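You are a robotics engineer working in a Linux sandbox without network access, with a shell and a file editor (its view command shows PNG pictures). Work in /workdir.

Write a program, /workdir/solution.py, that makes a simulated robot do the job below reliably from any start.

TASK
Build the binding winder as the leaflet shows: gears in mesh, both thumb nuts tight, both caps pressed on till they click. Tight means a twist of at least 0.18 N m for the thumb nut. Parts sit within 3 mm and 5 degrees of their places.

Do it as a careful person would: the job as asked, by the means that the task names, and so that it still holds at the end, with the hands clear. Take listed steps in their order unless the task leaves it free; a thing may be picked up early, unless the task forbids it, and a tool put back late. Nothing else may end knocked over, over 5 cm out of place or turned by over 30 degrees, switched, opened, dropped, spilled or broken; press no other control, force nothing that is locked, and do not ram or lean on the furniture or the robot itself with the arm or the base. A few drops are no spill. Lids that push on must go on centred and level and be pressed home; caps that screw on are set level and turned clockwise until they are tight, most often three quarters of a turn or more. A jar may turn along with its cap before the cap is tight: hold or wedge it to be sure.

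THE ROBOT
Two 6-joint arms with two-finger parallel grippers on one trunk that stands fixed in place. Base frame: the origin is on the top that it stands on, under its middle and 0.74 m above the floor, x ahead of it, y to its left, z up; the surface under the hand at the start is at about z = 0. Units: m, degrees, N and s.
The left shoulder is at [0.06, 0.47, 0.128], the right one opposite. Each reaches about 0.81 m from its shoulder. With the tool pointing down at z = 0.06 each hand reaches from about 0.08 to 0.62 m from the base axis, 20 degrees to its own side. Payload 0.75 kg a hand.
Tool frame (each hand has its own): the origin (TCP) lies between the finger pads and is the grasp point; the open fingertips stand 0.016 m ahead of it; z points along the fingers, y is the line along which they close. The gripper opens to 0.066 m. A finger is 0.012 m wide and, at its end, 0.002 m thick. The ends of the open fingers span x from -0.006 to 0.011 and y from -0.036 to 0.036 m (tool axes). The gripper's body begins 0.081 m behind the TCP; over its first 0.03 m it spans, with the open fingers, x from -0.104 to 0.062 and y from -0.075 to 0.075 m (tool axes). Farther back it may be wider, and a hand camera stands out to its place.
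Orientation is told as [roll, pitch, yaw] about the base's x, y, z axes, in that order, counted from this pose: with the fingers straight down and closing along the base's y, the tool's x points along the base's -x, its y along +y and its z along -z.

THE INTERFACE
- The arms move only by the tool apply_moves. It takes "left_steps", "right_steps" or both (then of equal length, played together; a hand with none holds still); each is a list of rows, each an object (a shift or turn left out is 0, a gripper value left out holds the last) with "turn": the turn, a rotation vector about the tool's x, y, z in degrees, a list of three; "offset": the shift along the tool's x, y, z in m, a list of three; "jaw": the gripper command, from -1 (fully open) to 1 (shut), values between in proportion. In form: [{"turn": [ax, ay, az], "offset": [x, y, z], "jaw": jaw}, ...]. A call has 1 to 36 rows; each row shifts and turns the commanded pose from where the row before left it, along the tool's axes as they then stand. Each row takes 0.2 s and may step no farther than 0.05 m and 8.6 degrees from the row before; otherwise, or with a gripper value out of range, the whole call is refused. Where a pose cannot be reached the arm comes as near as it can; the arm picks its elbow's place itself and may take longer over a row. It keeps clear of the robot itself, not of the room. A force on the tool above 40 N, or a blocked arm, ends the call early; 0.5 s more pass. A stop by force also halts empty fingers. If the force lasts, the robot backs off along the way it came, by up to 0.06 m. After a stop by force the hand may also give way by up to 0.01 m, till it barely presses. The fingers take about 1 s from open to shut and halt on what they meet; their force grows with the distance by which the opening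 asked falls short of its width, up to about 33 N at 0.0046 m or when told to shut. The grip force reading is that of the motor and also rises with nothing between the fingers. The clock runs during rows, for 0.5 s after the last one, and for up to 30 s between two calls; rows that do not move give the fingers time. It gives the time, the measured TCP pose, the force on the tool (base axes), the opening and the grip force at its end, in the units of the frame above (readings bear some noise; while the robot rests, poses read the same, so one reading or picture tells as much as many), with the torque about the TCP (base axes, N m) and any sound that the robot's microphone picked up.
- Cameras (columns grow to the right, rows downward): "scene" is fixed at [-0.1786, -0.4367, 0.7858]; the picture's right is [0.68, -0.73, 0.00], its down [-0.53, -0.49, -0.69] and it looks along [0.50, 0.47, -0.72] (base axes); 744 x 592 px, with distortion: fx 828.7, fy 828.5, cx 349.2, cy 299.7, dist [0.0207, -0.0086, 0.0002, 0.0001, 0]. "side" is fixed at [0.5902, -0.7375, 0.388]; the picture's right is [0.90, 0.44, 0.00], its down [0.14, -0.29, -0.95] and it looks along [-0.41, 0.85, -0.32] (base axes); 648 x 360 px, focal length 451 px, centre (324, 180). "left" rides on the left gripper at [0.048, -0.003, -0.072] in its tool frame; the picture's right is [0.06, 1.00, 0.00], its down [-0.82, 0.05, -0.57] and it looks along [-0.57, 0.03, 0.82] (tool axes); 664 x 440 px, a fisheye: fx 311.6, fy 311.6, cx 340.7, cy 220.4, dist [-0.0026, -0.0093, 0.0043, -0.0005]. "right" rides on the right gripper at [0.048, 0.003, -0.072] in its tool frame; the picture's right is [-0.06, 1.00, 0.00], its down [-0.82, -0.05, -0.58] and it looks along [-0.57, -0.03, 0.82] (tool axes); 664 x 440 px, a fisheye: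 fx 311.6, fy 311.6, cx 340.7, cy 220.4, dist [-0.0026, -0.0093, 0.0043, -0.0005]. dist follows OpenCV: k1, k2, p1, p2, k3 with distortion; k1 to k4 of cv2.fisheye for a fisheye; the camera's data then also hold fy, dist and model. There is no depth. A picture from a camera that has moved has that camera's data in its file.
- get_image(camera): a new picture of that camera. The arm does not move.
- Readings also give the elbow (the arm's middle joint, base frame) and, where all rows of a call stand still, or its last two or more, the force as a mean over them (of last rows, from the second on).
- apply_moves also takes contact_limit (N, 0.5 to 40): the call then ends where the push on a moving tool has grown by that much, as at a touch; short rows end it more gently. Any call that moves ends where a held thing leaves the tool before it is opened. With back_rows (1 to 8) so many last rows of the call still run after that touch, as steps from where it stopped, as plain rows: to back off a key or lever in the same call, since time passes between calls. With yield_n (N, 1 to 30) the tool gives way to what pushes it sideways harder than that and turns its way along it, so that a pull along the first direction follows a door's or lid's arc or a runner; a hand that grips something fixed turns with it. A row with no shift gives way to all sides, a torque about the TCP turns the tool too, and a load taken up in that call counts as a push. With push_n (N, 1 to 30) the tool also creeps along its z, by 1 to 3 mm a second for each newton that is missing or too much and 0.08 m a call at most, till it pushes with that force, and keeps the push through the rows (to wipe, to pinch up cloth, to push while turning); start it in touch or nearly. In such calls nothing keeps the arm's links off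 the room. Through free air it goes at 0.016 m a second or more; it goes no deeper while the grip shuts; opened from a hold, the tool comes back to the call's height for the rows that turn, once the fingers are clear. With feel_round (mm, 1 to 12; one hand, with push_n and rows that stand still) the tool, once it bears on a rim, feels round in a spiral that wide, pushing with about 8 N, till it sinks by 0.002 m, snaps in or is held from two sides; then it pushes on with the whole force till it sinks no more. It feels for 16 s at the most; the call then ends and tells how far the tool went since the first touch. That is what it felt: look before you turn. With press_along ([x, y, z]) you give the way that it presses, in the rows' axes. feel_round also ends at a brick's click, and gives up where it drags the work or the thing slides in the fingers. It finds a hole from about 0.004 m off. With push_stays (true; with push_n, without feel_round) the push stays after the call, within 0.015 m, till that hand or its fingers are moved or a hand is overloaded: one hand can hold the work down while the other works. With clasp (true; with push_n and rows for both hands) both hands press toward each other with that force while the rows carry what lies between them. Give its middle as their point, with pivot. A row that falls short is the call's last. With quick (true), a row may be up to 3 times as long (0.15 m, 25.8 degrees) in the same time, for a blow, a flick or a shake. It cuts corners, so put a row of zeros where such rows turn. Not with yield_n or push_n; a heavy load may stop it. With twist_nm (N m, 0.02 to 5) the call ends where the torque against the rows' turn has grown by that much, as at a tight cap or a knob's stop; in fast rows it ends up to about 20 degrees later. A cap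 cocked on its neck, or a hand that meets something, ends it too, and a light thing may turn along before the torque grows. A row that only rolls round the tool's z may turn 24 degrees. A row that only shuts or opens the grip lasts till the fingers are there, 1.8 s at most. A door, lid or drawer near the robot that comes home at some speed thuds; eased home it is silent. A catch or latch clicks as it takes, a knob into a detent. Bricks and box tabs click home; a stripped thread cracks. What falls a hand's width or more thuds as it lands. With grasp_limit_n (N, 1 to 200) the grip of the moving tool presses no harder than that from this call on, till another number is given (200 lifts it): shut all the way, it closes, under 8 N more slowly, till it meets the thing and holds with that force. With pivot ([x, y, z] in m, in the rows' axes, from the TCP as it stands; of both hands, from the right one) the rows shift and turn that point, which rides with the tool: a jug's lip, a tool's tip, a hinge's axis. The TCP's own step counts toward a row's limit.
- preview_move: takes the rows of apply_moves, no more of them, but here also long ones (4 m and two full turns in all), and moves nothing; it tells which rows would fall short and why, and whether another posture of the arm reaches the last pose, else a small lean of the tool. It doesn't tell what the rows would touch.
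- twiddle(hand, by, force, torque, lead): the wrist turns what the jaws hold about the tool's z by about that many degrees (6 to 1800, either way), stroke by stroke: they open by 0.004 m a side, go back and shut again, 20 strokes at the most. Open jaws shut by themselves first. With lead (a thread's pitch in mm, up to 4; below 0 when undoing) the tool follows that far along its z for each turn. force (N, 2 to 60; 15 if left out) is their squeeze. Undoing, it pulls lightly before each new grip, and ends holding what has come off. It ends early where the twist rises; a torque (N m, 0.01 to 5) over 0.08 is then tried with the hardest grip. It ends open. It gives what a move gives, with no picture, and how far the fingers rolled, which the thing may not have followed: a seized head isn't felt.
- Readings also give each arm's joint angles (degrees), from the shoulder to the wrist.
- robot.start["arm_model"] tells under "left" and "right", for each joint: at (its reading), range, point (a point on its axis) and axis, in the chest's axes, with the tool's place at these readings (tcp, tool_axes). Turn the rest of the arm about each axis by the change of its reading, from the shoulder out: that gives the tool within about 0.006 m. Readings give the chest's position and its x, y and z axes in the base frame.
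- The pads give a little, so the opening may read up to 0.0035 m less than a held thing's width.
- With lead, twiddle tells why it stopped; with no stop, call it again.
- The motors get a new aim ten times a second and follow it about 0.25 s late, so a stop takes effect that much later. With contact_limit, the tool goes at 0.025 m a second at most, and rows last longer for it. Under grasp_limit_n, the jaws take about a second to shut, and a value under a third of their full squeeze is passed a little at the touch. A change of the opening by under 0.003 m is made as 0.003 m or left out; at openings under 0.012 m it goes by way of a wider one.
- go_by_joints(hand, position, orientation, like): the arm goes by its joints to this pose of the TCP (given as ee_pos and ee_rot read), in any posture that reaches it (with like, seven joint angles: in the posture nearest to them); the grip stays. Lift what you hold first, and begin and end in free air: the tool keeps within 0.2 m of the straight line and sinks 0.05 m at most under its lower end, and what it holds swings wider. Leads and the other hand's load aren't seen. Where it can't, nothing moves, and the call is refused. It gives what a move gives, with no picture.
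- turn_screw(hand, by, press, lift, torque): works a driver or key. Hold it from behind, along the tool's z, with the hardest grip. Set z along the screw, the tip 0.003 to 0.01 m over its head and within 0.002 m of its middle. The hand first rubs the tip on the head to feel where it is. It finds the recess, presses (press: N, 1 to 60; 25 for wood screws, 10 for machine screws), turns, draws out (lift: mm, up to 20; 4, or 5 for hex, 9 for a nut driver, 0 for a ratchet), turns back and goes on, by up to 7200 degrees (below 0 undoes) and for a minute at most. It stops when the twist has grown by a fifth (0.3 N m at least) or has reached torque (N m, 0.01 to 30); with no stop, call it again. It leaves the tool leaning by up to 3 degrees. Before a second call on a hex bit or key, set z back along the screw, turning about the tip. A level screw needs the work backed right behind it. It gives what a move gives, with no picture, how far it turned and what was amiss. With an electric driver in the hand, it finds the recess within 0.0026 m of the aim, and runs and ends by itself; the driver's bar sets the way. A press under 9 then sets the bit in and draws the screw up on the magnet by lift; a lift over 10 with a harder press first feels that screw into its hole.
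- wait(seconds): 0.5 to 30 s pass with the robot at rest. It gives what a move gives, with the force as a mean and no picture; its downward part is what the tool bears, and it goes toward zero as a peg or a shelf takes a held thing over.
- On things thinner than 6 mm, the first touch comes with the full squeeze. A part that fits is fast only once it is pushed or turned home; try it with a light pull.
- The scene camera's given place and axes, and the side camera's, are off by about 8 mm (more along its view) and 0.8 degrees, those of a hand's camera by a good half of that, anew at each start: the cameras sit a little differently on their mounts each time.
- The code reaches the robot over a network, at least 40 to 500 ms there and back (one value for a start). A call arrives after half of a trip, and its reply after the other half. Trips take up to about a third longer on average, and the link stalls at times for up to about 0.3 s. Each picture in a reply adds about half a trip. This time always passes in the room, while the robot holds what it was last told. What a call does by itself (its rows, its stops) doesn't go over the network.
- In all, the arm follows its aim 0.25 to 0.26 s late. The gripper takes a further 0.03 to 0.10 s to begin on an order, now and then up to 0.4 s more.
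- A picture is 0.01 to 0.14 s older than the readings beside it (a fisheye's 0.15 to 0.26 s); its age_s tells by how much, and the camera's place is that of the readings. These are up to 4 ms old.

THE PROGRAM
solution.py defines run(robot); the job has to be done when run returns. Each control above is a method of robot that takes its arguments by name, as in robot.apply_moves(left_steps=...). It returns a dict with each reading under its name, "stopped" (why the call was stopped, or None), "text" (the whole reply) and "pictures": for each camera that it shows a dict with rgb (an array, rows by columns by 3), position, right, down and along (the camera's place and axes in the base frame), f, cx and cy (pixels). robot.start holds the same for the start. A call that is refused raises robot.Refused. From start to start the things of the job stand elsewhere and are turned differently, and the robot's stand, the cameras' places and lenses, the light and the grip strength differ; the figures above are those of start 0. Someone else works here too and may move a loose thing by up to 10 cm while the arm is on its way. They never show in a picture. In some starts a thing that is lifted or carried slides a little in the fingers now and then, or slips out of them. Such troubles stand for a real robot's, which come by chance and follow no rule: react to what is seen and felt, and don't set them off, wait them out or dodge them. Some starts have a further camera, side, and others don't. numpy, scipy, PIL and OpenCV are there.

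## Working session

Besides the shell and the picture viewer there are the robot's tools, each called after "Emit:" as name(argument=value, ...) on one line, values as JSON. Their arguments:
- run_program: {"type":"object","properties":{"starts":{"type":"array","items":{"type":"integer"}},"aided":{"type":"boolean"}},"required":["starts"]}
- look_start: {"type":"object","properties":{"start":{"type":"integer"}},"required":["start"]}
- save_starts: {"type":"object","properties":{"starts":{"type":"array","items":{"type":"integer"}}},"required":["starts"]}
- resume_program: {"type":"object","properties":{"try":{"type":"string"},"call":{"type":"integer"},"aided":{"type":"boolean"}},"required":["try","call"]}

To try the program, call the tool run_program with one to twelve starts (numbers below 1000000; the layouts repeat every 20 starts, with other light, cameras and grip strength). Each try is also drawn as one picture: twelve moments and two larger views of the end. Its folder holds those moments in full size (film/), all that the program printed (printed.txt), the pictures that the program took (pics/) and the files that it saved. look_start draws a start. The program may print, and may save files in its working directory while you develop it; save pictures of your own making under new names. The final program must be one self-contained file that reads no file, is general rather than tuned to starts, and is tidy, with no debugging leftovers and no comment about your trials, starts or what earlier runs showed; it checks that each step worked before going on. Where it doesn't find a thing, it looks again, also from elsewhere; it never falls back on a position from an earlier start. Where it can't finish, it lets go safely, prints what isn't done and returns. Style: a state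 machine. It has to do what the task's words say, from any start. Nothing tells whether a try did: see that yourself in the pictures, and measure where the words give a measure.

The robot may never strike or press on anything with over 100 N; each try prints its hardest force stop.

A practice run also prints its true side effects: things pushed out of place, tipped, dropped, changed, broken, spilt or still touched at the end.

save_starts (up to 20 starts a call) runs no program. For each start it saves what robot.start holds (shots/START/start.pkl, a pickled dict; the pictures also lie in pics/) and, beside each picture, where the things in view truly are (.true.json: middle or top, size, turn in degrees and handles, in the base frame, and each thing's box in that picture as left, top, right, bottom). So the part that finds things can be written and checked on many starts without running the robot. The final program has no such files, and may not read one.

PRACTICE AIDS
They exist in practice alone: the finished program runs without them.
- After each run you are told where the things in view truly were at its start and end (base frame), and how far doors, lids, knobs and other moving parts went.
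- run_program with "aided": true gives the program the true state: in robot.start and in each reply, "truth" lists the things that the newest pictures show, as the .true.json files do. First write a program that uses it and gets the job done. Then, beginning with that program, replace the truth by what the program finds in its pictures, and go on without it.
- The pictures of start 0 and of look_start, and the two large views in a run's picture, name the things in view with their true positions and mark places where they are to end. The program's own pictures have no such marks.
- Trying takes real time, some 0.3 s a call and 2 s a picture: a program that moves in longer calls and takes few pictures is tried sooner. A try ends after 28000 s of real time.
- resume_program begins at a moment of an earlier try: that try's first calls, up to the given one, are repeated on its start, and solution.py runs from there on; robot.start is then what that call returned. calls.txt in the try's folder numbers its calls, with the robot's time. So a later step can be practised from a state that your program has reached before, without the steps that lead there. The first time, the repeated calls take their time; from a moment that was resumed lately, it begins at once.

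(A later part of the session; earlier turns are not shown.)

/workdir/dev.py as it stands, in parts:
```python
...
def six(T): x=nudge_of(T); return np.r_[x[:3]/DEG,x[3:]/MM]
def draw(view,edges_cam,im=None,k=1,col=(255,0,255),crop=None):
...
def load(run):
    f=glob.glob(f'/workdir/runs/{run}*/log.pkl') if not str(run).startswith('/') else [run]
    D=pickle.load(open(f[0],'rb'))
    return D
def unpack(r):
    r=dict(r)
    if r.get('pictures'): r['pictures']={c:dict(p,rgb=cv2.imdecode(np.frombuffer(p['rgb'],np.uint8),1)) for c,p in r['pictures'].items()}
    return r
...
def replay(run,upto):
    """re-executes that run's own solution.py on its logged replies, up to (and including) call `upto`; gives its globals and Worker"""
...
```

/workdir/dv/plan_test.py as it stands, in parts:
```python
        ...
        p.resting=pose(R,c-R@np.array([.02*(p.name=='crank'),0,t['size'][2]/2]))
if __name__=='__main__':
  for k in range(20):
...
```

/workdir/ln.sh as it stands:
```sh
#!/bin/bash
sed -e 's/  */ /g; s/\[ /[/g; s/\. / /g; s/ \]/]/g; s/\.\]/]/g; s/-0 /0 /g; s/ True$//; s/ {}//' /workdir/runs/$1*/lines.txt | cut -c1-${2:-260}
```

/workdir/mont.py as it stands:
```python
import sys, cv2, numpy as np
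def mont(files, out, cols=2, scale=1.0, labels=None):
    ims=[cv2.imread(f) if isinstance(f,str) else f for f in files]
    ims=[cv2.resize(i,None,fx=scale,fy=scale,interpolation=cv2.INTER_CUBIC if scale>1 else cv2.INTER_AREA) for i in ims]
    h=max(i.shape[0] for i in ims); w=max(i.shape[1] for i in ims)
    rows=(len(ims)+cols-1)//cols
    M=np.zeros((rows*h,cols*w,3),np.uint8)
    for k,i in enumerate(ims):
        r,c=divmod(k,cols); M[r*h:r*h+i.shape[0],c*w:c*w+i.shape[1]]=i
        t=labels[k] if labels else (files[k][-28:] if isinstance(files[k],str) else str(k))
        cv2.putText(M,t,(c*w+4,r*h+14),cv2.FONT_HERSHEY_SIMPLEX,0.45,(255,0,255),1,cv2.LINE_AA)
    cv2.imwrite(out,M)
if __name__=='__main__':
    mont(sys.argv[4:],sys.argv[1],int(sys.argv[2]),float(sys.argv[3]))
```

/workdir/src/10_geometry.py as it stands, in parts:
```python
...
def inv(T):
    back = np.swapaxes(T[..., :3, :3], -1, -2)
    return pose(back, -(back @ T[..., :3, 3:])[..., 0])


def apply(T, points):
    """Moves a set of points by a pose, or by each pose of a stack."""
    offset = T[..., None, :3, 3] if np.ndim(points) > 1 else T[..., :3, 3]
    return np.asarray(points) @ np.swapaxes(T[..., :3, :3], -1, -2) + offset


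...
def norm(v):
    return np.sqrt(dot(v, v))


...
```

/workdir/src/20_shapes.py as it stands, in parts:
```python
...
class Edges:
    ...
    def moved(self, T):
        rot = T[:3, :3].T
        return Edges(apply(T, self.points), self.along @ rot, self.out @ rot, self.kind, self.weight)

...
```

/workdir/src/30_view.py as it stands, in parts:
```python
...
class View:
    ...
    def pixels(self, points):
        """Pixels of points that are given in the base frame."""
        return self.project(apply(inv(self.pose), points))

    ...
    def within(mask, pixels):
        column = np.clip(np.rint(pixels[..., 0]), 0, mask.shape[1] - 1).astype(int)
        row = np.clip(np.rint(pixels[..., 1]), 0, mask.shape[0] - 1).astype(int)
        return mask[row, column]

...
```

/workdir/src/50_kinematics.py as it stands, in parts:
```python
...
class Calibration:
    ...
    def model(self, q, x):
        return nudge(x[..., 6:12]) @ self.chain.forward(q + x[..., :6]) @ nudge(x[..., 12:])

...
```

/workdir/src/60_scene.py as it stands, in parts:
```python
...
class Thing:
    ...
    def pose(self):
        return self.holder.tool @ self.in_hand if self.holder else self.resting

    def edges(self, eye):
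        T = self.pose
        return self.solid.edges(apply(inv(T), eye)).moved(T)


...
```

Emit:
run_program(starts=[2,4], aided=true)

```text
start 2: the program ran to its end; ended at 848 s after 454 calls; force stops 0; side effects: none; picture: runs/010_start2/film.png
truly, at the start (base frame, m): large gear middle [0.278, -0.224, 0.038], turned -80.0 degrees; small gear middle [0.21, 0.418, 0.043], turned 127.0 degrees; middle gear middle [0.171, 0.327, 0.018], turned 175.0 degrees; bridge plate middle [0.445, 0.05, 0.028], turned -90.0 degrees; crank middle [0.379, -0.31, 0.032], turned -146.0 degrees; binding reel middle [0.346, 0.314, 0.024], turned 21.0 degrees; thumb nut middle [0.396, 0.183, 0.02], turned 164.0 degrees; thumb nut middle [0.405, -0.145, 0.02], turned 167.0 degrees; crank cap middle [0.497, -0.136, 0.019], turned 1.0 degrees; reel cap middle [0.467, 0.264, 0.019], turned -105.0 degrees; winder base middle [0.305, 0.05, 0.041], turned -90.0 degrees; grey project board middle [0.35, 0.05, 0.012], turned -90.0 degrees; winder leaflet middle [0.625, 0.05, 0.133], turned -90.0 degrees; turned star flag middle [0.395, -0.394, 0.001], its own corners [[0.422, -0.432, 0.001], [0.421, -0.356, 0.001], [0.322, -0.394, 0.0], [0.322, -0.394, 0.0]], 100% lying open; turned holly flag middle [0.267, -0.396, 0.001], its own corners [[0.291, -0.435, 0.001], [0.294, -0.36, 0.001], [0.194, -0.393, 0.0], [0.194, -0.393, 0.0]], 100% lying open
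truly, at the end (base frame, m): large gear middle [0.304, -0.001, 0.056], turned -92.0 degrees; small gear middle [0.304, 0.101, 0.061], turned 82.0 degrees; middle gear middle [0.171, 0.327, 0.017], turned 175.0 degrees; bridge plate middle [0.304, 0.051, 0.056], turned -90.0 degrees; crank middle [0.304, -0.022, 0.081], turned -91.0 degrees; binding reel middle [0.304, 0.102, 0.073], turned -8.0 degrees; thumb nut middle [0.303, 0.175, 0.068], turned 146.0 degrees; thumb nut middle [0.304, -0.075, 0.068], turned 168.0 degrees; crank cap middle [0.304, -0.001, 0.082], turned 17.0 degrees; reel cap middle [0.304, 0.101, 0.092], turned -135.0 degrees; turned star flag middle [0.395, -0.394, 0.001], its own corners [[0.422, -0.432, 0.001], [0.421, -0.356, 0.001], [0.322, -0.394, 0.0], [0.322, -0.394, 0.0]], 100% lying open; turned holly flag middle [0.267, -0.396, 0.001], its own corners [[0.291, -0.435, 0.001], [0.294, -0.36, 0.001], [0.194, -0.393, 0.0], [0.194, -0.393, 0.0]], 100% lying open; turned deer flag middle [0.394, -0.505, 0.001], its own corners [[0.42, -0.543, 0.001], [0.42, -0.467, 0.001], [0.32, -0.505, 0.001], [0.32, -0.505, 0.001]], 100% lying open; turned forest flag middle [0.259, -0.521, 0.001], its own corners [[0.272, -0.564, 0.001], [0.296, -0.493, 0.001], [0.189, -0.499, 0.0], [0.189, -0.499, 0.0]], 100% lying open; winder base middle [0.304, 0.05, 0.041], turned -90.0 degrees; grey project board middle [0.35, 0.05, 0.012], turned -90.0 degrees
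calls {'apply_moves': (351, 1728), 'get_image': (85, 173), 'preview_move': (18, 15)} cpu 13

start 4: the program ran to its end; ended at 273 s after 154 calls; force stops 0; side effects: none; picture: runs/010_start4/film.png
truly, at the start (base frame, m): large gear middle [0.175, -0.065, 0.035], turned -80.0 degrees; small gear middle [0.292, 0.45, 0.037], turned 20.0 degrees; middle gear middle [0.206, 0.407, 0.023], turned -91.0 degrees; bridge plate middle [0.445, 0.05, 0.028], turned -90.0 degrees; crank middle [0.374, -0.29, 0.032], turned -5.0 degrees; binding reel middle [0.42, 0.345, 0.024], turned -26.0 degrees; thumb nut middle [0.373, 0.231, 0.02], turned 144.0 degrees; thumb nut middle [0.381, 0.055, 0.02], turned -48.0 degrees; crank cap middle [0.442, -0.115, 0.019], turned 17.0 degrees; reel cap middle [0.456, 0.233, 0.019], turned 153.0 degrees; winder base middle [0.305, 0.05, 0.041], turned -90.0 degrees; grey project board middle [0.35, 0.05, 0.012], turned -90.0 degrees; winder leaflet middle [0.623, 0.056, 0.133], turned -90.0 degrees; turned star flag middle [0.395, -0.394, 0.001], its own corners [[0.422, -0.432, 0.001], [0.421, -0.356, 0.001], [0.322, -0.394, 0.0], [0.322, -0.394, 0.0]], 100% lying open; turned holly flag middle [0.267, -0.396, 0.001], its own corners [[0.291, -0.435, 0.001], [0.294, -0.36, 0.001], [0.194, -0.393, 0.0], [0.194, -0.393, 0.0]], 100% lying open
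truly, at the end (base frame, m): large gear middle [0.175, -0.065, 0.035], turned -80.0 degrees; small gear middle [0.305, 0.101, 0.061], turned -53.0 degrees; middle gear middle [0.305, 0.059, 0.041], turned -138.0 degrees; bridge plate middle [0.305, 0.051, 0.056], turned -90.0 degrees; crank middle [0.374, -0.29, 0.032], turned -5.0 degrees; binding reel middle [0.42, 0.345, 0.024], turned -26.0 degrees; thumb nut middle [0.373, 0.231, 0.02], turned 144.0 degrees; thumb nut middle [0.441, 0.03, 0.02], turned -62.0 degrees; crank cap middle [0.442, -0.115, 0.019], turned 17.0 degrees; reel cap middle [0.456, 0.233, 0.019], turned 153.0 degrees; grey project board middle [0.35, 0.05, 0.012], turned -90.0 degrees; winder base middle [0.305, 0.05, 0.041], turned -90.0 degrees; winder leaflet middle [0.623, 0.056, 0.133], turned -90.0 degrees
calls {'apply_moves': (116, 597), 'get_image': (30, 61), 'preview_move': (8, 7)} cpu 6
```

```bash
cd /workdir; ./ln.sh 010_start2 200 | grep -v -e ' held ' -e refit; echo; ./ln.sh 010_start4 | grep -e TROUBLE -e Error -e gate -e == -e lean -e end -e 'refit 0.[0-5]'
```

```text
23 flange [0 0 0 -0.4 0.6 0.8]
23 flange [0.1 0.2 0.1 -0.5 0.4 0.5]
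23 fix [0 0 -0.3 4.2 -1.4 -0]
23 ===== large gear
23 right True lean 0.0 yaw 54.7 44.7
35 grip 18.6
46 aimed [0.1 0.1 0.2 -0.1 0.2 25.1]
47 gate 22.2 0 [-0.4 -0.2 -0.2 0.6 -0.2 20.2] [-0.4, -0.9, 2.2]
48 seated [-0.2 0.1 -0.4 0.2 -0.3 0.3] [0.2, 1.2, 6.5]
51 end [0.1 0 -0.6 0.9 0.1 -0.1]
51 ===== middle gear
51 left True lean 25.0 yaw -33.3 -18.0
52 TROUBLE found no free way for the left hand
53 ===== small gear
53 left True lean 15.0 yaw -8.3 -53.5
66 grip 18.9
73 aimed [0.2 -0.5 0 0.1 -0.5 24.7]
74 gate 22.2 0 [0.3 -0.7 0.1 0.1 0.5 16.8] [1.5, -1.6, 3.6]
75 gate 10.0 0 [0.3 -0.5 0.1 0.2 0.1 5] [0.3, -0.5, 2.6]
76 seated [-0.1 0 0 -0.5 0 0.6] [3.1, -6.8, 10.5]
79 end [-0.1 0 0 -0.3 -0.2 0.2]
79 ===== bridge plate
79 left True lean 10.0 yaw -90.3 -90.3
90 grip 39.8
98 aimed [-0.4 0.1 0 0.2 -0.3 19.6]
99 deeper [-0.3 0.4 -0.1 0 0.8 17]
100 gate 18.0 0 [0.1 0.5 -0.1 -1.1 0.6 13.6] [-3.0, 4.5, -0.4]
101 gate 9.3 0 [0.1 0 0 0.1 0.5 6.4] [1.3, -1.1, 0.7]
102 gate 6.1 0 [0.1 0.1 0.1 0.1 0.3 3.2] [-1.2, 1.6, -0.6]
103 seated [-0.1 0 0 0 0.4 -0.4] [-0.1, -0.9, 6.4]
106 end [0.1 0 0.1 0.6 0.3 -0.1]
106 ===== thumb nut
106 right True lean 0.0 yaw 31.7 59.7
113 grip 25.1
124 aimed [0 0.5 0.1 -0.5 -0.2 13]
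125 gate 9.8 0 [0.3 0.1 0.1 0 -0.3 8.3] [0.0, 0.2, 2.9]
126 on thread [0.2 -0.1 0 0.2 -0.1 6.5] [1.8, 2.7, 11.6]
127 stroke 165.9 None [-24 13 2] [0.9, 0.2, 12.3] [0.4 -1.1 16.9] 23.9
132 h [-0.9 0.1 3.3 0.7 0 5.9]
133 stroke 485.4 None [-6 18 5] [-0.5, 0.3, 1.7] [0.1 -0.9 12.5] 23.9
138 stroke 804.7 None [-18 21 7] [2.5, 1.4, 2.7] [-0.1 -0.7 11.5] 23.9
143 stroke 1124.2 None [1 14 4] [0.4, 0.7, 1.4] [-1 -1.5 10.4] 24.4
148 h [-1.5 0.3 3.1 -0.1 -0.6 3.2]
149 stroke 1443.7 None [-8 18 5] [-0.4, -0.1, 1.5] [-1.6 -1.9 9.1] 24.6
154 stroke 1763.2 None [8 6 6] [-0.8, -0.7, 0.0] [-1.4 -1.2 9.1] 24.8
159 stroke 2082.8 None [15 -3 10] [-2.5, -1.0, -0.7] [-1.3 -1 8.9] 25.1
164 h [-1.2 0.2 3 -0.6 -0.9 0.7]
165 stroke 2193.1 stopped in row 9 (right hand): the torque grew by the amount asked; the commanded pose is [-6 1 -25] [1.2, 2.0, 0.0] [-1.8 -1.2 8.9] 24.2 {'stopped in row 9 (right hand)': 'the torqu
166 more -0.4 [35 -11 13]
167 more 2.9 [25 0 18]
168 more 2.8 [28 -5 22]
169 more 2.4 [11 9 34]
170 more 2.3 [14 -1 40]
171 more 3.4 [-18 25 39]
172 more 3.8 [-41 -2 26]
173 h [0.4 -1 -4 1.2 -0.3 0.2]
176 end [0 0 -3.9 1.1 0 0.1]
176 ===== thumb nut
176 left True lean 0.0 yaw -46.3 -45.6
188 grip 24.8
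198 aimed [0.3 -0.1 -0.3 -0.2 0.5 12.9]
199 gate 9.8 0 [-0.2 -0.8 -0.3 0.4 0.4 5.9] [-0.8, 0.9, 1.4]
200 on thread [-0.1 0.2 0.1 0.2 0.4 5.8] [4.9, -6.1, 0.3]
201 stroke 165.7 None [12 4 1] [2.9, -3.6, -4.3] [-1.7 1.1 18.7] 24.8
206 h [-0.4 -0.6 4.4 0.4 -0.6 5.6]
207 stroke 485.5 None [-19 10 4] [-0.7, 2.0, 0.4] [-1.2 0.9 17] 24.6
212 stroke 805.0 None [1 -24 -4] [-1.1, 0.0, 0.9] [-1.1 0.7 13.9] 23.9
217 stroke 1124.6 None [-17 2 7] [-0.4, 1.2, -0.3] [-1.1 0.8 12.5] 24.4
222 h [-0.2 0 4.2 0.4 -0.6 2.9]
223 stroke 1444.4 None [8 -18 5] [-0.6, 0.7, 0.2] [-1.6 0.7 11.1] 24.6
228 stroke 1763.9 None [22 1 0] [0.2, -3.1, 0.9] [-2.6 1.2 10.7] 24.8
233 stroke 2083.2 None [20 6 4] [-0.1, -0.9, 1.0] [-2.9 1.1 10] 25.1
238 h [-0.5 0.5 3.9 -0.9 -1.5 0.3]
239 stroke 2191.0 stopped in row 9 (left hand): the torque grew by the amount asked; the commanded pose is n [-19 -1 -26] [-1.5, 1.6, 0.1] [-0.6 0.8 11] 23.9 {'stopped in row 9 (left hand)': 'the torq
240 h [-0.7 -0.2 1 1.6 -1 -0.3]
243 end [0 0 1 1.6 -0.8 0]
243 ===== reel
243 left True lean 0.0 yaw -24.3 -53.6
252 grip 54.7
264 aimed [-0.5 0.4 -0.1 0.6 -0.2 24.5]
265 deeper [-0.4 0.5 0.1 0.5 -0.1 24.4]
266 gate 22.1 0 [-0.3 0.6 0.1 0.4 0 24.2] [1.0, 0.4, 12.3]
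274 aimed [-0.1 -0.1 0.1 0.1 0.2 25]
275 deeper [-0.3 -0.4 0 1 -0.9 24.3]
276 gate 22.1 1 [-0.1 -0.3 0 1 -1 24.3] [-1.0, 1.7, 10.5]
278 aimed [0 -0.1 0.2 0.6 -0.3 24.6]
279 deeper [0 0.1 0.2 0.9 -1.1 24]
280 gate 22.1 2 [0.2 0.1 0.1 1.4 -1.5 23.9] [-5.4, 5.8, 7.8]
289 aimed [0 0.1 -0.3 0.6 0.1 25.8]
290 deeper [0.1 0.1 0.2 0.7 0.2 23.9]
291 gate 22.1 3 [0.1 0.1 0.2 0.7 0.3 23.9] [-0.7, 1.3, 8.1]
297 aimed [-0.4 -0.1 0 0 -1.2 25.6]
298 gate 22.1 4 [0.9 0.7 0.2 -1 0.7 17.9] [-4.6, 6.1, -1.7]
299 seated [0.3 0.2 0 -0.6 0.6 -0.6] [0.1, 0.8, 8.5]
302 end [0 0 0 -0.7 0.1 0]
302 ===== crank
302 right True lean 0.0 yaw 3.7 59.1
313 grip 24.2
327 aimed [-0.3 -0.2 -0.2 1.4 -0.8 13.6]
328 gate 11.9 0 [-0.7 -0.8 -0.1 1 -2 5] [-1.6, -3.0, 1.3]
329 seated [-0.1 0 -0.4 0.4 -1.2 0.2] [4.3, 9.2, 3.7]
332 end [0 0.1 -0.9 1 -0.7 0.7]
332 ===== crank cap
332 right True lean 0.0 yaw 45.7 59.4
343 grip 17.9
354 aimed [-0.1 0.2 -0.2 -0.1 -0.1 9.3]
355 deeper [-0.2 0.3 -0.2 -0.1 -0.4 8.4]
356 gate 7.1 0 [-0.2 0.3 -0.2 -0.1 -0.3 8.4] [-1.9, -2.9, 5.0]
358 aimed [-0.3 0.2 -0.1 0 -0.1 8.7]
359 deeper [-0.3 0.3 0.4 -0.3 0.8 8.3]
360 gate 7.1 1 [-0.3 0.3 0.4 -0.1 1 8.2] [-0.8, -2.6, 6.4]
369 aimed [-0.1 0.3 0.1 0.3 0.2 11.4]
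370 deeper [-0.1 0.2 0.1 0.6 0 7.9]
371 gate 7.1 2 [-0.3 0.3 0.1 0.5 -0.3 8.1] [-0.7, -2.4, 4.0]
376 aimed [-0.2 0 0.1 -0.1 0.4 10.2]
377 deeper [-0.3 0.5 0.1 -1.3 0.5 7.8]
378 gate 7.1 3 [-0.5 0.7 0.1 -2 0.1 6] [-1.2, -2.8, 0.9]
381 aimed [-0.2 0.1 -0.1 0.1 -0.1 8.9]
382 deeper [-0.1 0 -0.1 0.4 0.2 8]
383 gate 7.1 4 [-0.1 0 -0.1 0.5 0.3 8] [-0.7, -2.8, 6.6]
392 aimed [0 0.1 0.1 0.9 0.4 9.4]
393 deeper [0 0.4 0.1 -0.3 0.8 8.2]
394 gate 7.1 5 [-0.4 0.8 0.1 -1.4 -0.1 5.5] [-2.3, -3.7, 2.5]
395 down 3 [-0.3 0.2 0.2 -0.7 1 5.8] [6.0, 10.5, 2.4]
396 down 1 [-0.1 0 0 -0.4 1.4 5.5] [4.0, 8.8, 3.0]
397 down -1 [0.2 -0.2 0.1 -0.3 1.8 4.4] [4.4, 9.4, 4.3]
398 down -3 [0.4 0 0.1 -0.3 1.8 3.8] [0.0, 0.1, 7.7]
399 down -5 [0.3 0 0 -0.8 1 2.3] [-4.7, -10.1, 6.8] {'heard': 'snap'}
400 h [0.4 0 0 -1 0.5 2.9]
403 end [0 0 0 -1.2 0.6 0.1]
403 ===== reel cap
403 left True lean 0.0 yaw -30.3 -60.6
417 grip 26.7
430 aimed [0.1 -0.4 -0.2 -0.2 0.1 9.8]
431 deeper [0 -0.2 -0.3 -0.5 0.6 7.7]
432 gate 7.1 0 [-0.1 -0.2 -0.3 -0.5 0.9 7.6] [-5.2, 7.4, 7.3]
435 aimed [0.4 -0.1 0.3 -0.2 0.4 8.9]
436 deeper [0.1 -0.1 0.3 -0.1 0.1 7.1]
437 gate 7.1 1 [0.1 0 0.3 0 0.2 7] [-4.1, 4.8, 7.5]
444 aimed [-0.7 0 0 0.2 -0.1 9]
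445 gate 7.1 2 [-1.3 0.3 -0.1 0.6 -0.7 5.1] [-1.8, 1.8, 1.5]
446 down 3 [-0.1 0 0.2 0.9 0.1 3.4] [6.0, -10.1, -0.3]
447 down 1 [-0.1 0 0 0.6 -0.2 2.1] [0.3, -1.3, 4.3]
448 down -1 [-0.1 0 0 0.8 -0.2 1.8] [1.3, -1.5, 9.7]
449 down -3 [-0.1 0 -0.1 1.1 -0.7 0.8] [-0.6, -0.3, 13.3] {'heard': 'snap'}
450 h [0 0 -0.1 1.1 -0.5 0.8]
453 end [0 0 -0.1 1.1 -0.5 0.1]
454 sag [-0.3 -0.4 -0.6 0 0.3 0.1]
454 sag [-0.1 -1.1 0.6 -0.2 0.1 -1.6]

23 ===== large gear
23 right True lean 0.0 yaw 70.0 60.0
24 TROUBLE the right arm would meet the robot on that way
25 ===== middle gear
25 left True lean 15.0 yaw -1.0 -48.7
29 refit 0.56 181 [0 0 -0.9 -0.4 -0.1 0]
31 refit 0.53 152 [0 0 1.3 0.2 -0.2 0.6]
49 gate 28.2 0 [-0.6 0.2 0.3 0 1 25.4] [-2.3, 4.4, 1.2]
51 gate 10.0 0 [-0.4 0.2 0.4 0.1 -0.2 4.1] [-3.0, 4.6, 0.2]
55 refit 0.55 179 [0 0 0.3 0.3 0.3 -0]
55 end [0 0 0.6 0.2 0.4 -0]
55 ===== small gear
55 left True lean 0.0 yaw 35.0 -55.8
80 gate 22.2 0 [0.1 0.4 0.2 -0.3 -0.3 17.9] [-2.4, 3.8, 0.6]
82 gate 10.0 0 [-0.2 0.1 0.1 -0.6 0.1 8.6] [-0.4, -0.1, 15.3]
86 refit 0.47 192 [-0.1 0 1.4 2.1 0.7 0.1]
86 end [-0.1 0 1.3 2.1 0.7 0.1]
86 ===== bridge plate
86 left True lean 10.0 yaw -90.0 -90.0
111 gate 18.0 0 [0.1 -0.3 0 1.1 -1.1 17.1] [-4.1, 8.6, 3.9]
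118 gate 18.0 1 [0.3 0.8 0.1 -0.2 -0.6 16.6] [-1.5, 1.3, 0.3]
120 gate 9.3 0 [-0.6 -0.3 0.1 0.3 -1.7 10.8] [-0.6, 1.6, 7.1]
123 gate 9.3 1 [-0.7 -0.4 0 0.5 -1.7 10.7] [0.4, -1.0, 8.2]
126 gate 9.3 2 [-0.7 -0.5 -0.1 0.9 -1.7 10.6] [0.6, -0.6, 10.4]
129 gate 9.3 3 [-0.6 -0.5 0 0.6 -1.5 10.4] [3.1, -2.2, 13.1]
132 gate 9.3 4 [-0.6 -0.4 0.1 0.6 -1.5 10.5] [1.7, -0.6, 10.6]
135 gate 9.3 5 [-1.1 -0.4 0.1 0.6 -1 10.6] [-3.2, 3.8, 5.7]
138 gate 9.3 6 [-0.8 -0.4 0.1 0.4 -1.2 10.4] [2.3, -2.3, 8.5]
141 gate 9.3 7 [-0.6 -0.3 -0.2 1.2 -1.8 10.8] [-3.6, 5.9, 9.2]
144 gate 9.3 8 [-0.5 -0.4 0.1 0.4 -0.4 7.6] [-2.7, 2.7, -0.3]
146 gate 6.1 0 [-0.3 0 0 0.4 -0.7 1.5] [-3.9, 5.3, -0.2]
150 end [0 0 0.2 0 1 -0.1]
150 ===== thumb nut
150 right False lean 15.0 yaw 12.0 60.0
154 refit 0.22 69 [0 0 0 -9.4 -10 -0]
154 TROUBLE the thumb nut is not where it was
```

```bash
cd /workdir; ./ln.sh 010_start2 120 | grep -e ' held ' -e refit | awk '$1>243' | tr '\n' ';'; echo; ./ln.sh 010_start4 | awk '$1>24 && $1<106' | tr '\n' ';'; cat > t.py <<'E'
from dev import *
def crop(G,W,v,things,k=3,c=None,w=220,h=147):
    im=None
    for t,col in things: im=draw(v,t.edges(v.pose[:3,3]).moved(inv(v.pose)),im,k,col)
    p=v.pixels(c).astype(int);x=np.clip(p[0]-w//2,0,664-w);y=np.clip(p[1]-h//2,0,440-h);return im[y*k:(y+h)*k,x*k:(x+w)*k]
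if __name__=='__main__':
  ims=[]
  for n,i in((257,6),(332,7),(346,8),(403,8)):
    D=load('010_start2')
    while D['log'][n][0]!='get_image':n+=1
    G,W,V,D=replay('010_start2',n);v=V[n];p=W.parts[i]
    ims.append(crop(G,W,v,[(W.scene.base,(255,255,0)),(p.mate,(0,255,0)),(p,(255,0,255))],3,p.pose[:3,3]))
    print(n,six(W.scene.base.pose))
  mont(ims,'view/m.png',2,1)
E
sed -n '2,5p' t.py >> dev.py; python3 t.py
```

```text
246 refit 0.93 122 [0 0 0.1 -0.1 0.4 0.1];248 refit 0.95 118 [0 0 0.1 0 -0.1 -0.1];254 held 0.94 [0 0 -0.2 -0.2 0.1 0.1];257 held 0.91 [-0.1 0.1 -0.1 -0.1 0 0];259 held 0.88 [-0.1 -0.1 -0.1 0 0 0];268 held 0.91 [0 0 0.1 0 0 -0];278 held 0.93 [0 -0.1 0 0 0 -0.1];282 held 0.90 [0.1 0 0.1 0 0 -0];293 held 0.88 [0.2 0 0 0 0.1 0];302 refit 0.93 113 [0 0 -0.1 -0.7 0.1 0];306 refit 0.90 152 [0 0 -0.5 0.3 -0.1 0.4];308 refit 0.81 150 [0 -0.1 -0.3 0 -0.1 -0.2];315 held 0.81 [-0.1 0 0.8 0.2 -1 -0.2];318 held 0.75 [-0.1 -0.1 0 0.1 0 -0.1];320 held 0.78 [-0.1 0 -0.1 0 0 -0];332 refit 0.79 150 [0 0.1 -0.5 1 -0.7 0.7];335 refit 0.74 70 [0 0 0 -0.6 -0.3 0.3];337 refit 0.70 70 [0 0 0 -0.3 -0.2 0.3];345 held 0.73 [0 0 0 0.1 -0.5 0.3];348 held 0.70 [0 0 0 0 -0.1 0.1];350 held 0.62 [0 0 0 -0.1 0 0.1];358 held 0.68 [0 0 0 0 0.1 -0.1];362 held 0.70 [0 0 0 0 0 -0];373 held 0.70 [0 0 0 0 0 0];380 held 0.70 [0 0 0 0 0 -0.1];385 held 0.68 [0 0 0 -0.1 -0.1 0.2];400 held 0.86 [0 0 0 -0.3 -0.3 0.3];403 refit 0.77 69 [0 0 0 -1.2 0.6 0.1];407 refit 0.78 68 [0 0 0 0.1 -0.2 0.1];409 refit 0.78 68 [0 0 0 -0.1 -0.3 0.2];419 held 0.66 [0 0 0 1.1 -0.1 -0.8];422 held 0.71 [0 0 0 -0.5 -0.4 1];424 held 0.71 [0 0 0 0 -0.1 0.1];434 held 0.68 [0 0 0 0 0.1 -0.1];439 held 0.71 [0 0 0 0 -0.1 0.1];450 held 0.66 [0 0 0 0 -0.1 0];453 refit 0.76 68 [0 0 0 1.1 -0.5 0.1];
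25 ===== middle gear;25 left True lean 15.0 yaw -1.0 -48.7;29 refit 0.56 181 [0 0 -0.9 -0.4 -0.1 0];31 refit 0.53 152 [0 0 1.3 0.2 -0.2 0.6];33 grip 19.0;35 held 0.52 [1.9 -0.8 -0.7 0.6 0.5 0.5];38 held 0.48 [-0.6 0.7 -0.1 -0.2 -0.2 0.1];40 held 0.50 [-0.4 0 -0.2 0 -0.2 0.4];47 aimed [-0.2 0.3 0.2 -0.2 1.5 30.3];48 deeper [-0.4 0.2 0.3 -0.1 1 27.7];49 gate 28.2 0 [-0.6 0.2 0.3 0 1 25.4] [-2.3, 4.4, 1.2];50 deeper [0 0.1 0.4 0.3 0.7 10.1];51 gate 10.0 0 [-0.4 0.2 0.4 0.1 -0.2 4.1] [-3.0, 4.6, 0.2];52 seated [-0.1 0.1 0.3 0.3 0.3 1.5] [7.6, -13.0, -1.2];55 refit 0.55 179 [0 0 0.3 0.3 0.3 -0];55 end [0 0 0.6 0.2 0.4 -0];55 ===== small gear;55 left True lean 0.0 yaw 35.0 -55.8;58 refit 0.87 190 [-0.4 -0.2 2.2 0.4 -0.2 0.7];60 refit 0.88 168 [-0.1 0.1 0 0.1 0 -0.6];68 grip 19.0;70 held 0.87 [-0.3 0.3 1.3 0.3 -0.9 -0.5];74 held 0.88 [0.1 0 0.2 -0.1 0 0.1];76 held 0.90 [0 0.1 0 0 0 -0.1];78 aimed [0.1 -0.1 0.2 0 0 23.6];79 deeper [0.1 0.1 0.2 -0.1 0 21];80 gate 22.2 0 [0.1 0.4 0.2 -0.3 -0.3 17.9] [-2.4, 3.8, 0.6];81 deeper [0.1 0.2 0.1 0.1 -0.2 9.9];82 gate 10.0 0 [-0.2 0.1 0.1 -0.6 0.1 8.6] [-0.4, -0.1, 15.3];83 seated [0.1 -0.3 -0.1 0.7 0.1 6.6] [-1.7, 3.9, 16.3];86 refit 0.47 192 [-0.1 0 1.4 2.1 0.7 0.1];86 end [-0.1 0 1.3 2.1 0.7 0.1];86 ===== bridge plate;86 left True lean 10.0 yaw -90.0 -90.0;89 refit 0.92 131 [0 0 -0.1 -0.1 -0.4 -0.4];91 refit 0.89 137 [0 0 0 0 -0.1 0.1];99 grip 39.8;101 held 0.90 [0.2 0.1 0 0.3 -0.9 -0.2];104 held 0.88 [0 -0.2 0 0.1 0.2 0.1];257 [ -0.    -0.    -0.57 308.61  47.15  12.  ]
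332 [ -0.    -0.    -0.57 308.61  47.15  12.  ]
348 [ -0.    -0.    -0.57 308.61  47.15  12.  ]
403 [ -0.    -0.    -0.57 308.61  47.15  12.  ]
```

View /workdir/view/m.png

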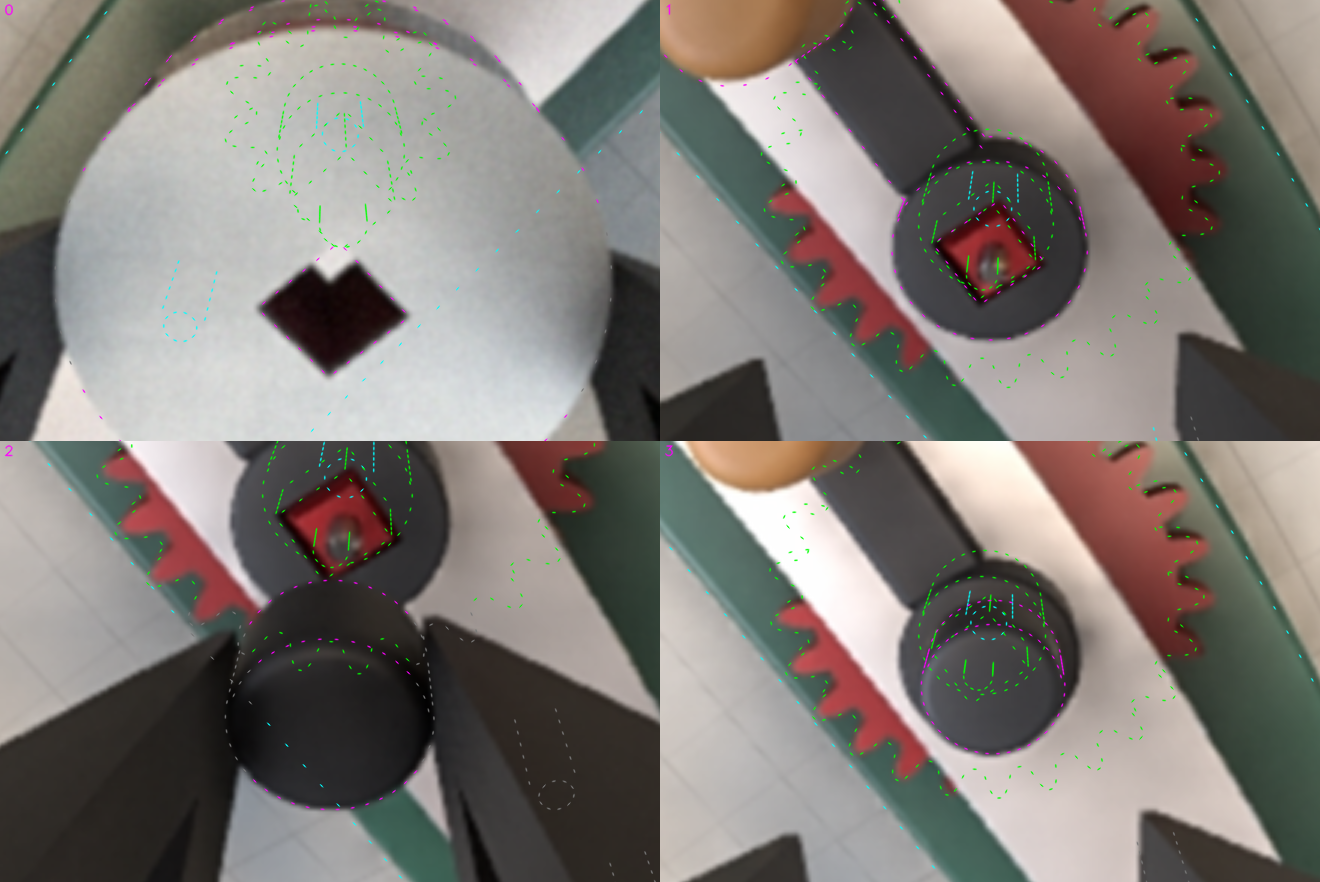

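```bash
cd /workdir; cat > t.py <<'E'
from dev import *
ims=[]
for n,i in((31,1),(55,1),(74,2),(86,2)):
    G,W,V,D=replay('010_start4',n);v=V[n];p=W.parts[i]
    ims.append(crop(G,W,v,[(W.scene.base,(255,255,0))]+[(W.parts[1],(0,255,0))]*(i==2)+[(p,(255,0,255))],3,p.pose[:3,3]+(0,-.015*(i==2),0)))
    print(n,six(W.scene.base.pose))
mont(ims,'view/m.png',2,1)
E
python3 t.py
```

```text
31 [  0.    -0.     0.01 309.32  48.3   12.  ]
55 [  0.    -0.     0.01 309.23  48.29  12.  ]
74 [  0.    -0.     0.01 309.23  48.29  12.  ]
86 [  0.    -0.     0.01 309.23  48.29  12.  ]
```

View /workdir/view/m.png

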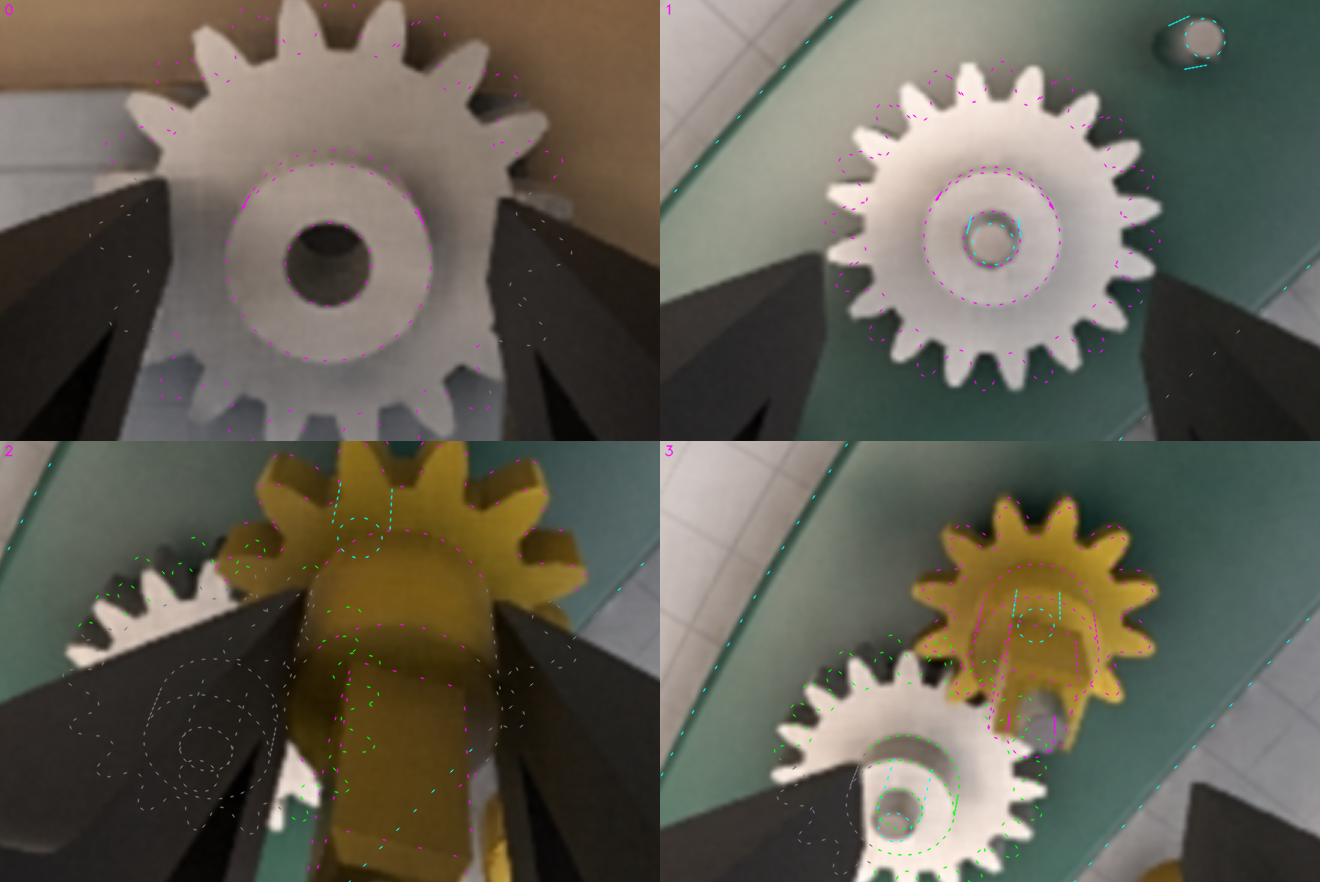

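```bash
cd /workdir; cat > t.py <<'E'
from dev import *
G,W,V,D=replay('010_start2',453);ims=[]
B=W.scene.base.pose
def raw(n,p,k=6,w=74,h=74):
    v=V[n];q=v.pixels(p).astype(int);x=np.clip(q[0]-w//2,0,664-w);y=np.clip(q[1]-h//2,0,440-h)
    im=unpack(D['log'][n][2])['pictures'];im=list(im.values())[0]['rgb'][y:y+h,x:x+w,::-1].astype(np.float32);im=np.clip(im*min(2.5,200/np.percentile(im,95)),0,255).astype(np.uint8)
    return cv2.resize(im,(444,444),interpolation=cv2.INTER_CUBIC)
S=apply(B,[0,.0515,.069]);L=apply(B,[0,-.0515,.06])
def near(p,lo,hi):
    c=[(norm(V[n].pose[:3,3]-p),n) for n in V if lo<n<hi and V[n].within(V[n].free,V[n].pixels(p))];return [n for d,n in sorted(c)]
print(near(S,78,300)[:12],near(L,50,330)[:12],near(S,301,425),near(L,331,350))
for n in near(S,78,256)[:3]:ims.append(raw(n,S,w=110,h=110))
ims.append(raw(51,L));ims.append(raw(332,L));ims.append(raw(302,S))
mont(ims,'view/m.png',3,1)
E
python3 t.py
```

```text
[97, 278, 268, 259, 282, 293, 79, 257, 243, 180, 176] [164, 148, 132, 320, 318, 51, 97, 173, 95, 106, 176, 302] [424, 422, 302] [348, 332]
```

View /workdir/view/m.png

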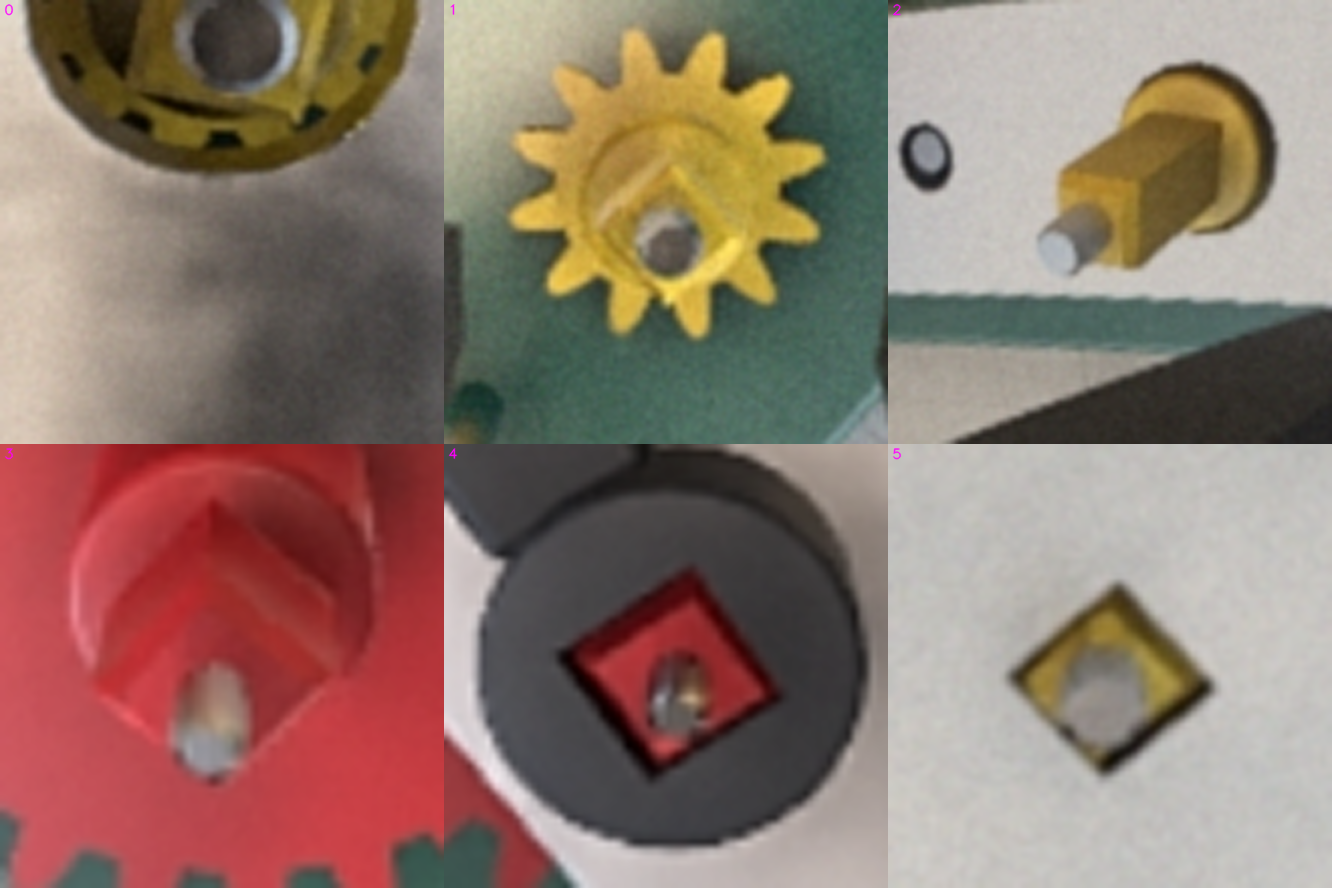

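```bash
cd /workdir
cat > t.py <<'E'
from dev import *
import json
rows={};tiles={}
for k in range(20):
  for c in('left','right','scene'):
    im=cv2.imread(f'shots/{k}/pics/000_{c}.png')[...,::-1].astype(float);T=json.load(open(f'shots/{k}/pics/000_{c}.true.json'))['things']
    for t in T:
        n=t['name']
        if 'box' not in t or not any(w in n for w in('gear','cap','nut','reel','crank')):continue
        l,u,r,b=t['box']
        if l<12 or u<12 or r>im.shape[1]-12 or b>im.shape[0]-12:continue
        cx,cy=(l+r)//2,(u+b)//2;h=int(max(r-l,b-u)*.8)
        if c!='scene' and cx>h and cy>h: tiles.setdefault(n,[]).append(cv2.resize(im[cy-h:cy+h,cx-h:cx+h,::-1].astype(np.uint8),(60,60),interpolation=cv2.INTER_AREA))
        elif c=='scene' and 'gear' in n and cx>h and cy>h: tiles.setdefault(n,[]).append(cv2.resize(im[cy-h:cy+h,cx-h:cx+h,::-1].astype(np.uint8),(60,60),interpolation=cv2.INTER_AREA))
M=np.zeros((60*len(tiles),60*22,3),np.uint8)
for i,(n,ts) in enumerate(tiles.items()):
    for j,t in enumerate(ts[:22]):M[60*i:60*i+60,60*j:60*j+60]=t
cv2.imwrite('view/m.png',M)
E
python3 t.py
```

```text
(no output)
```

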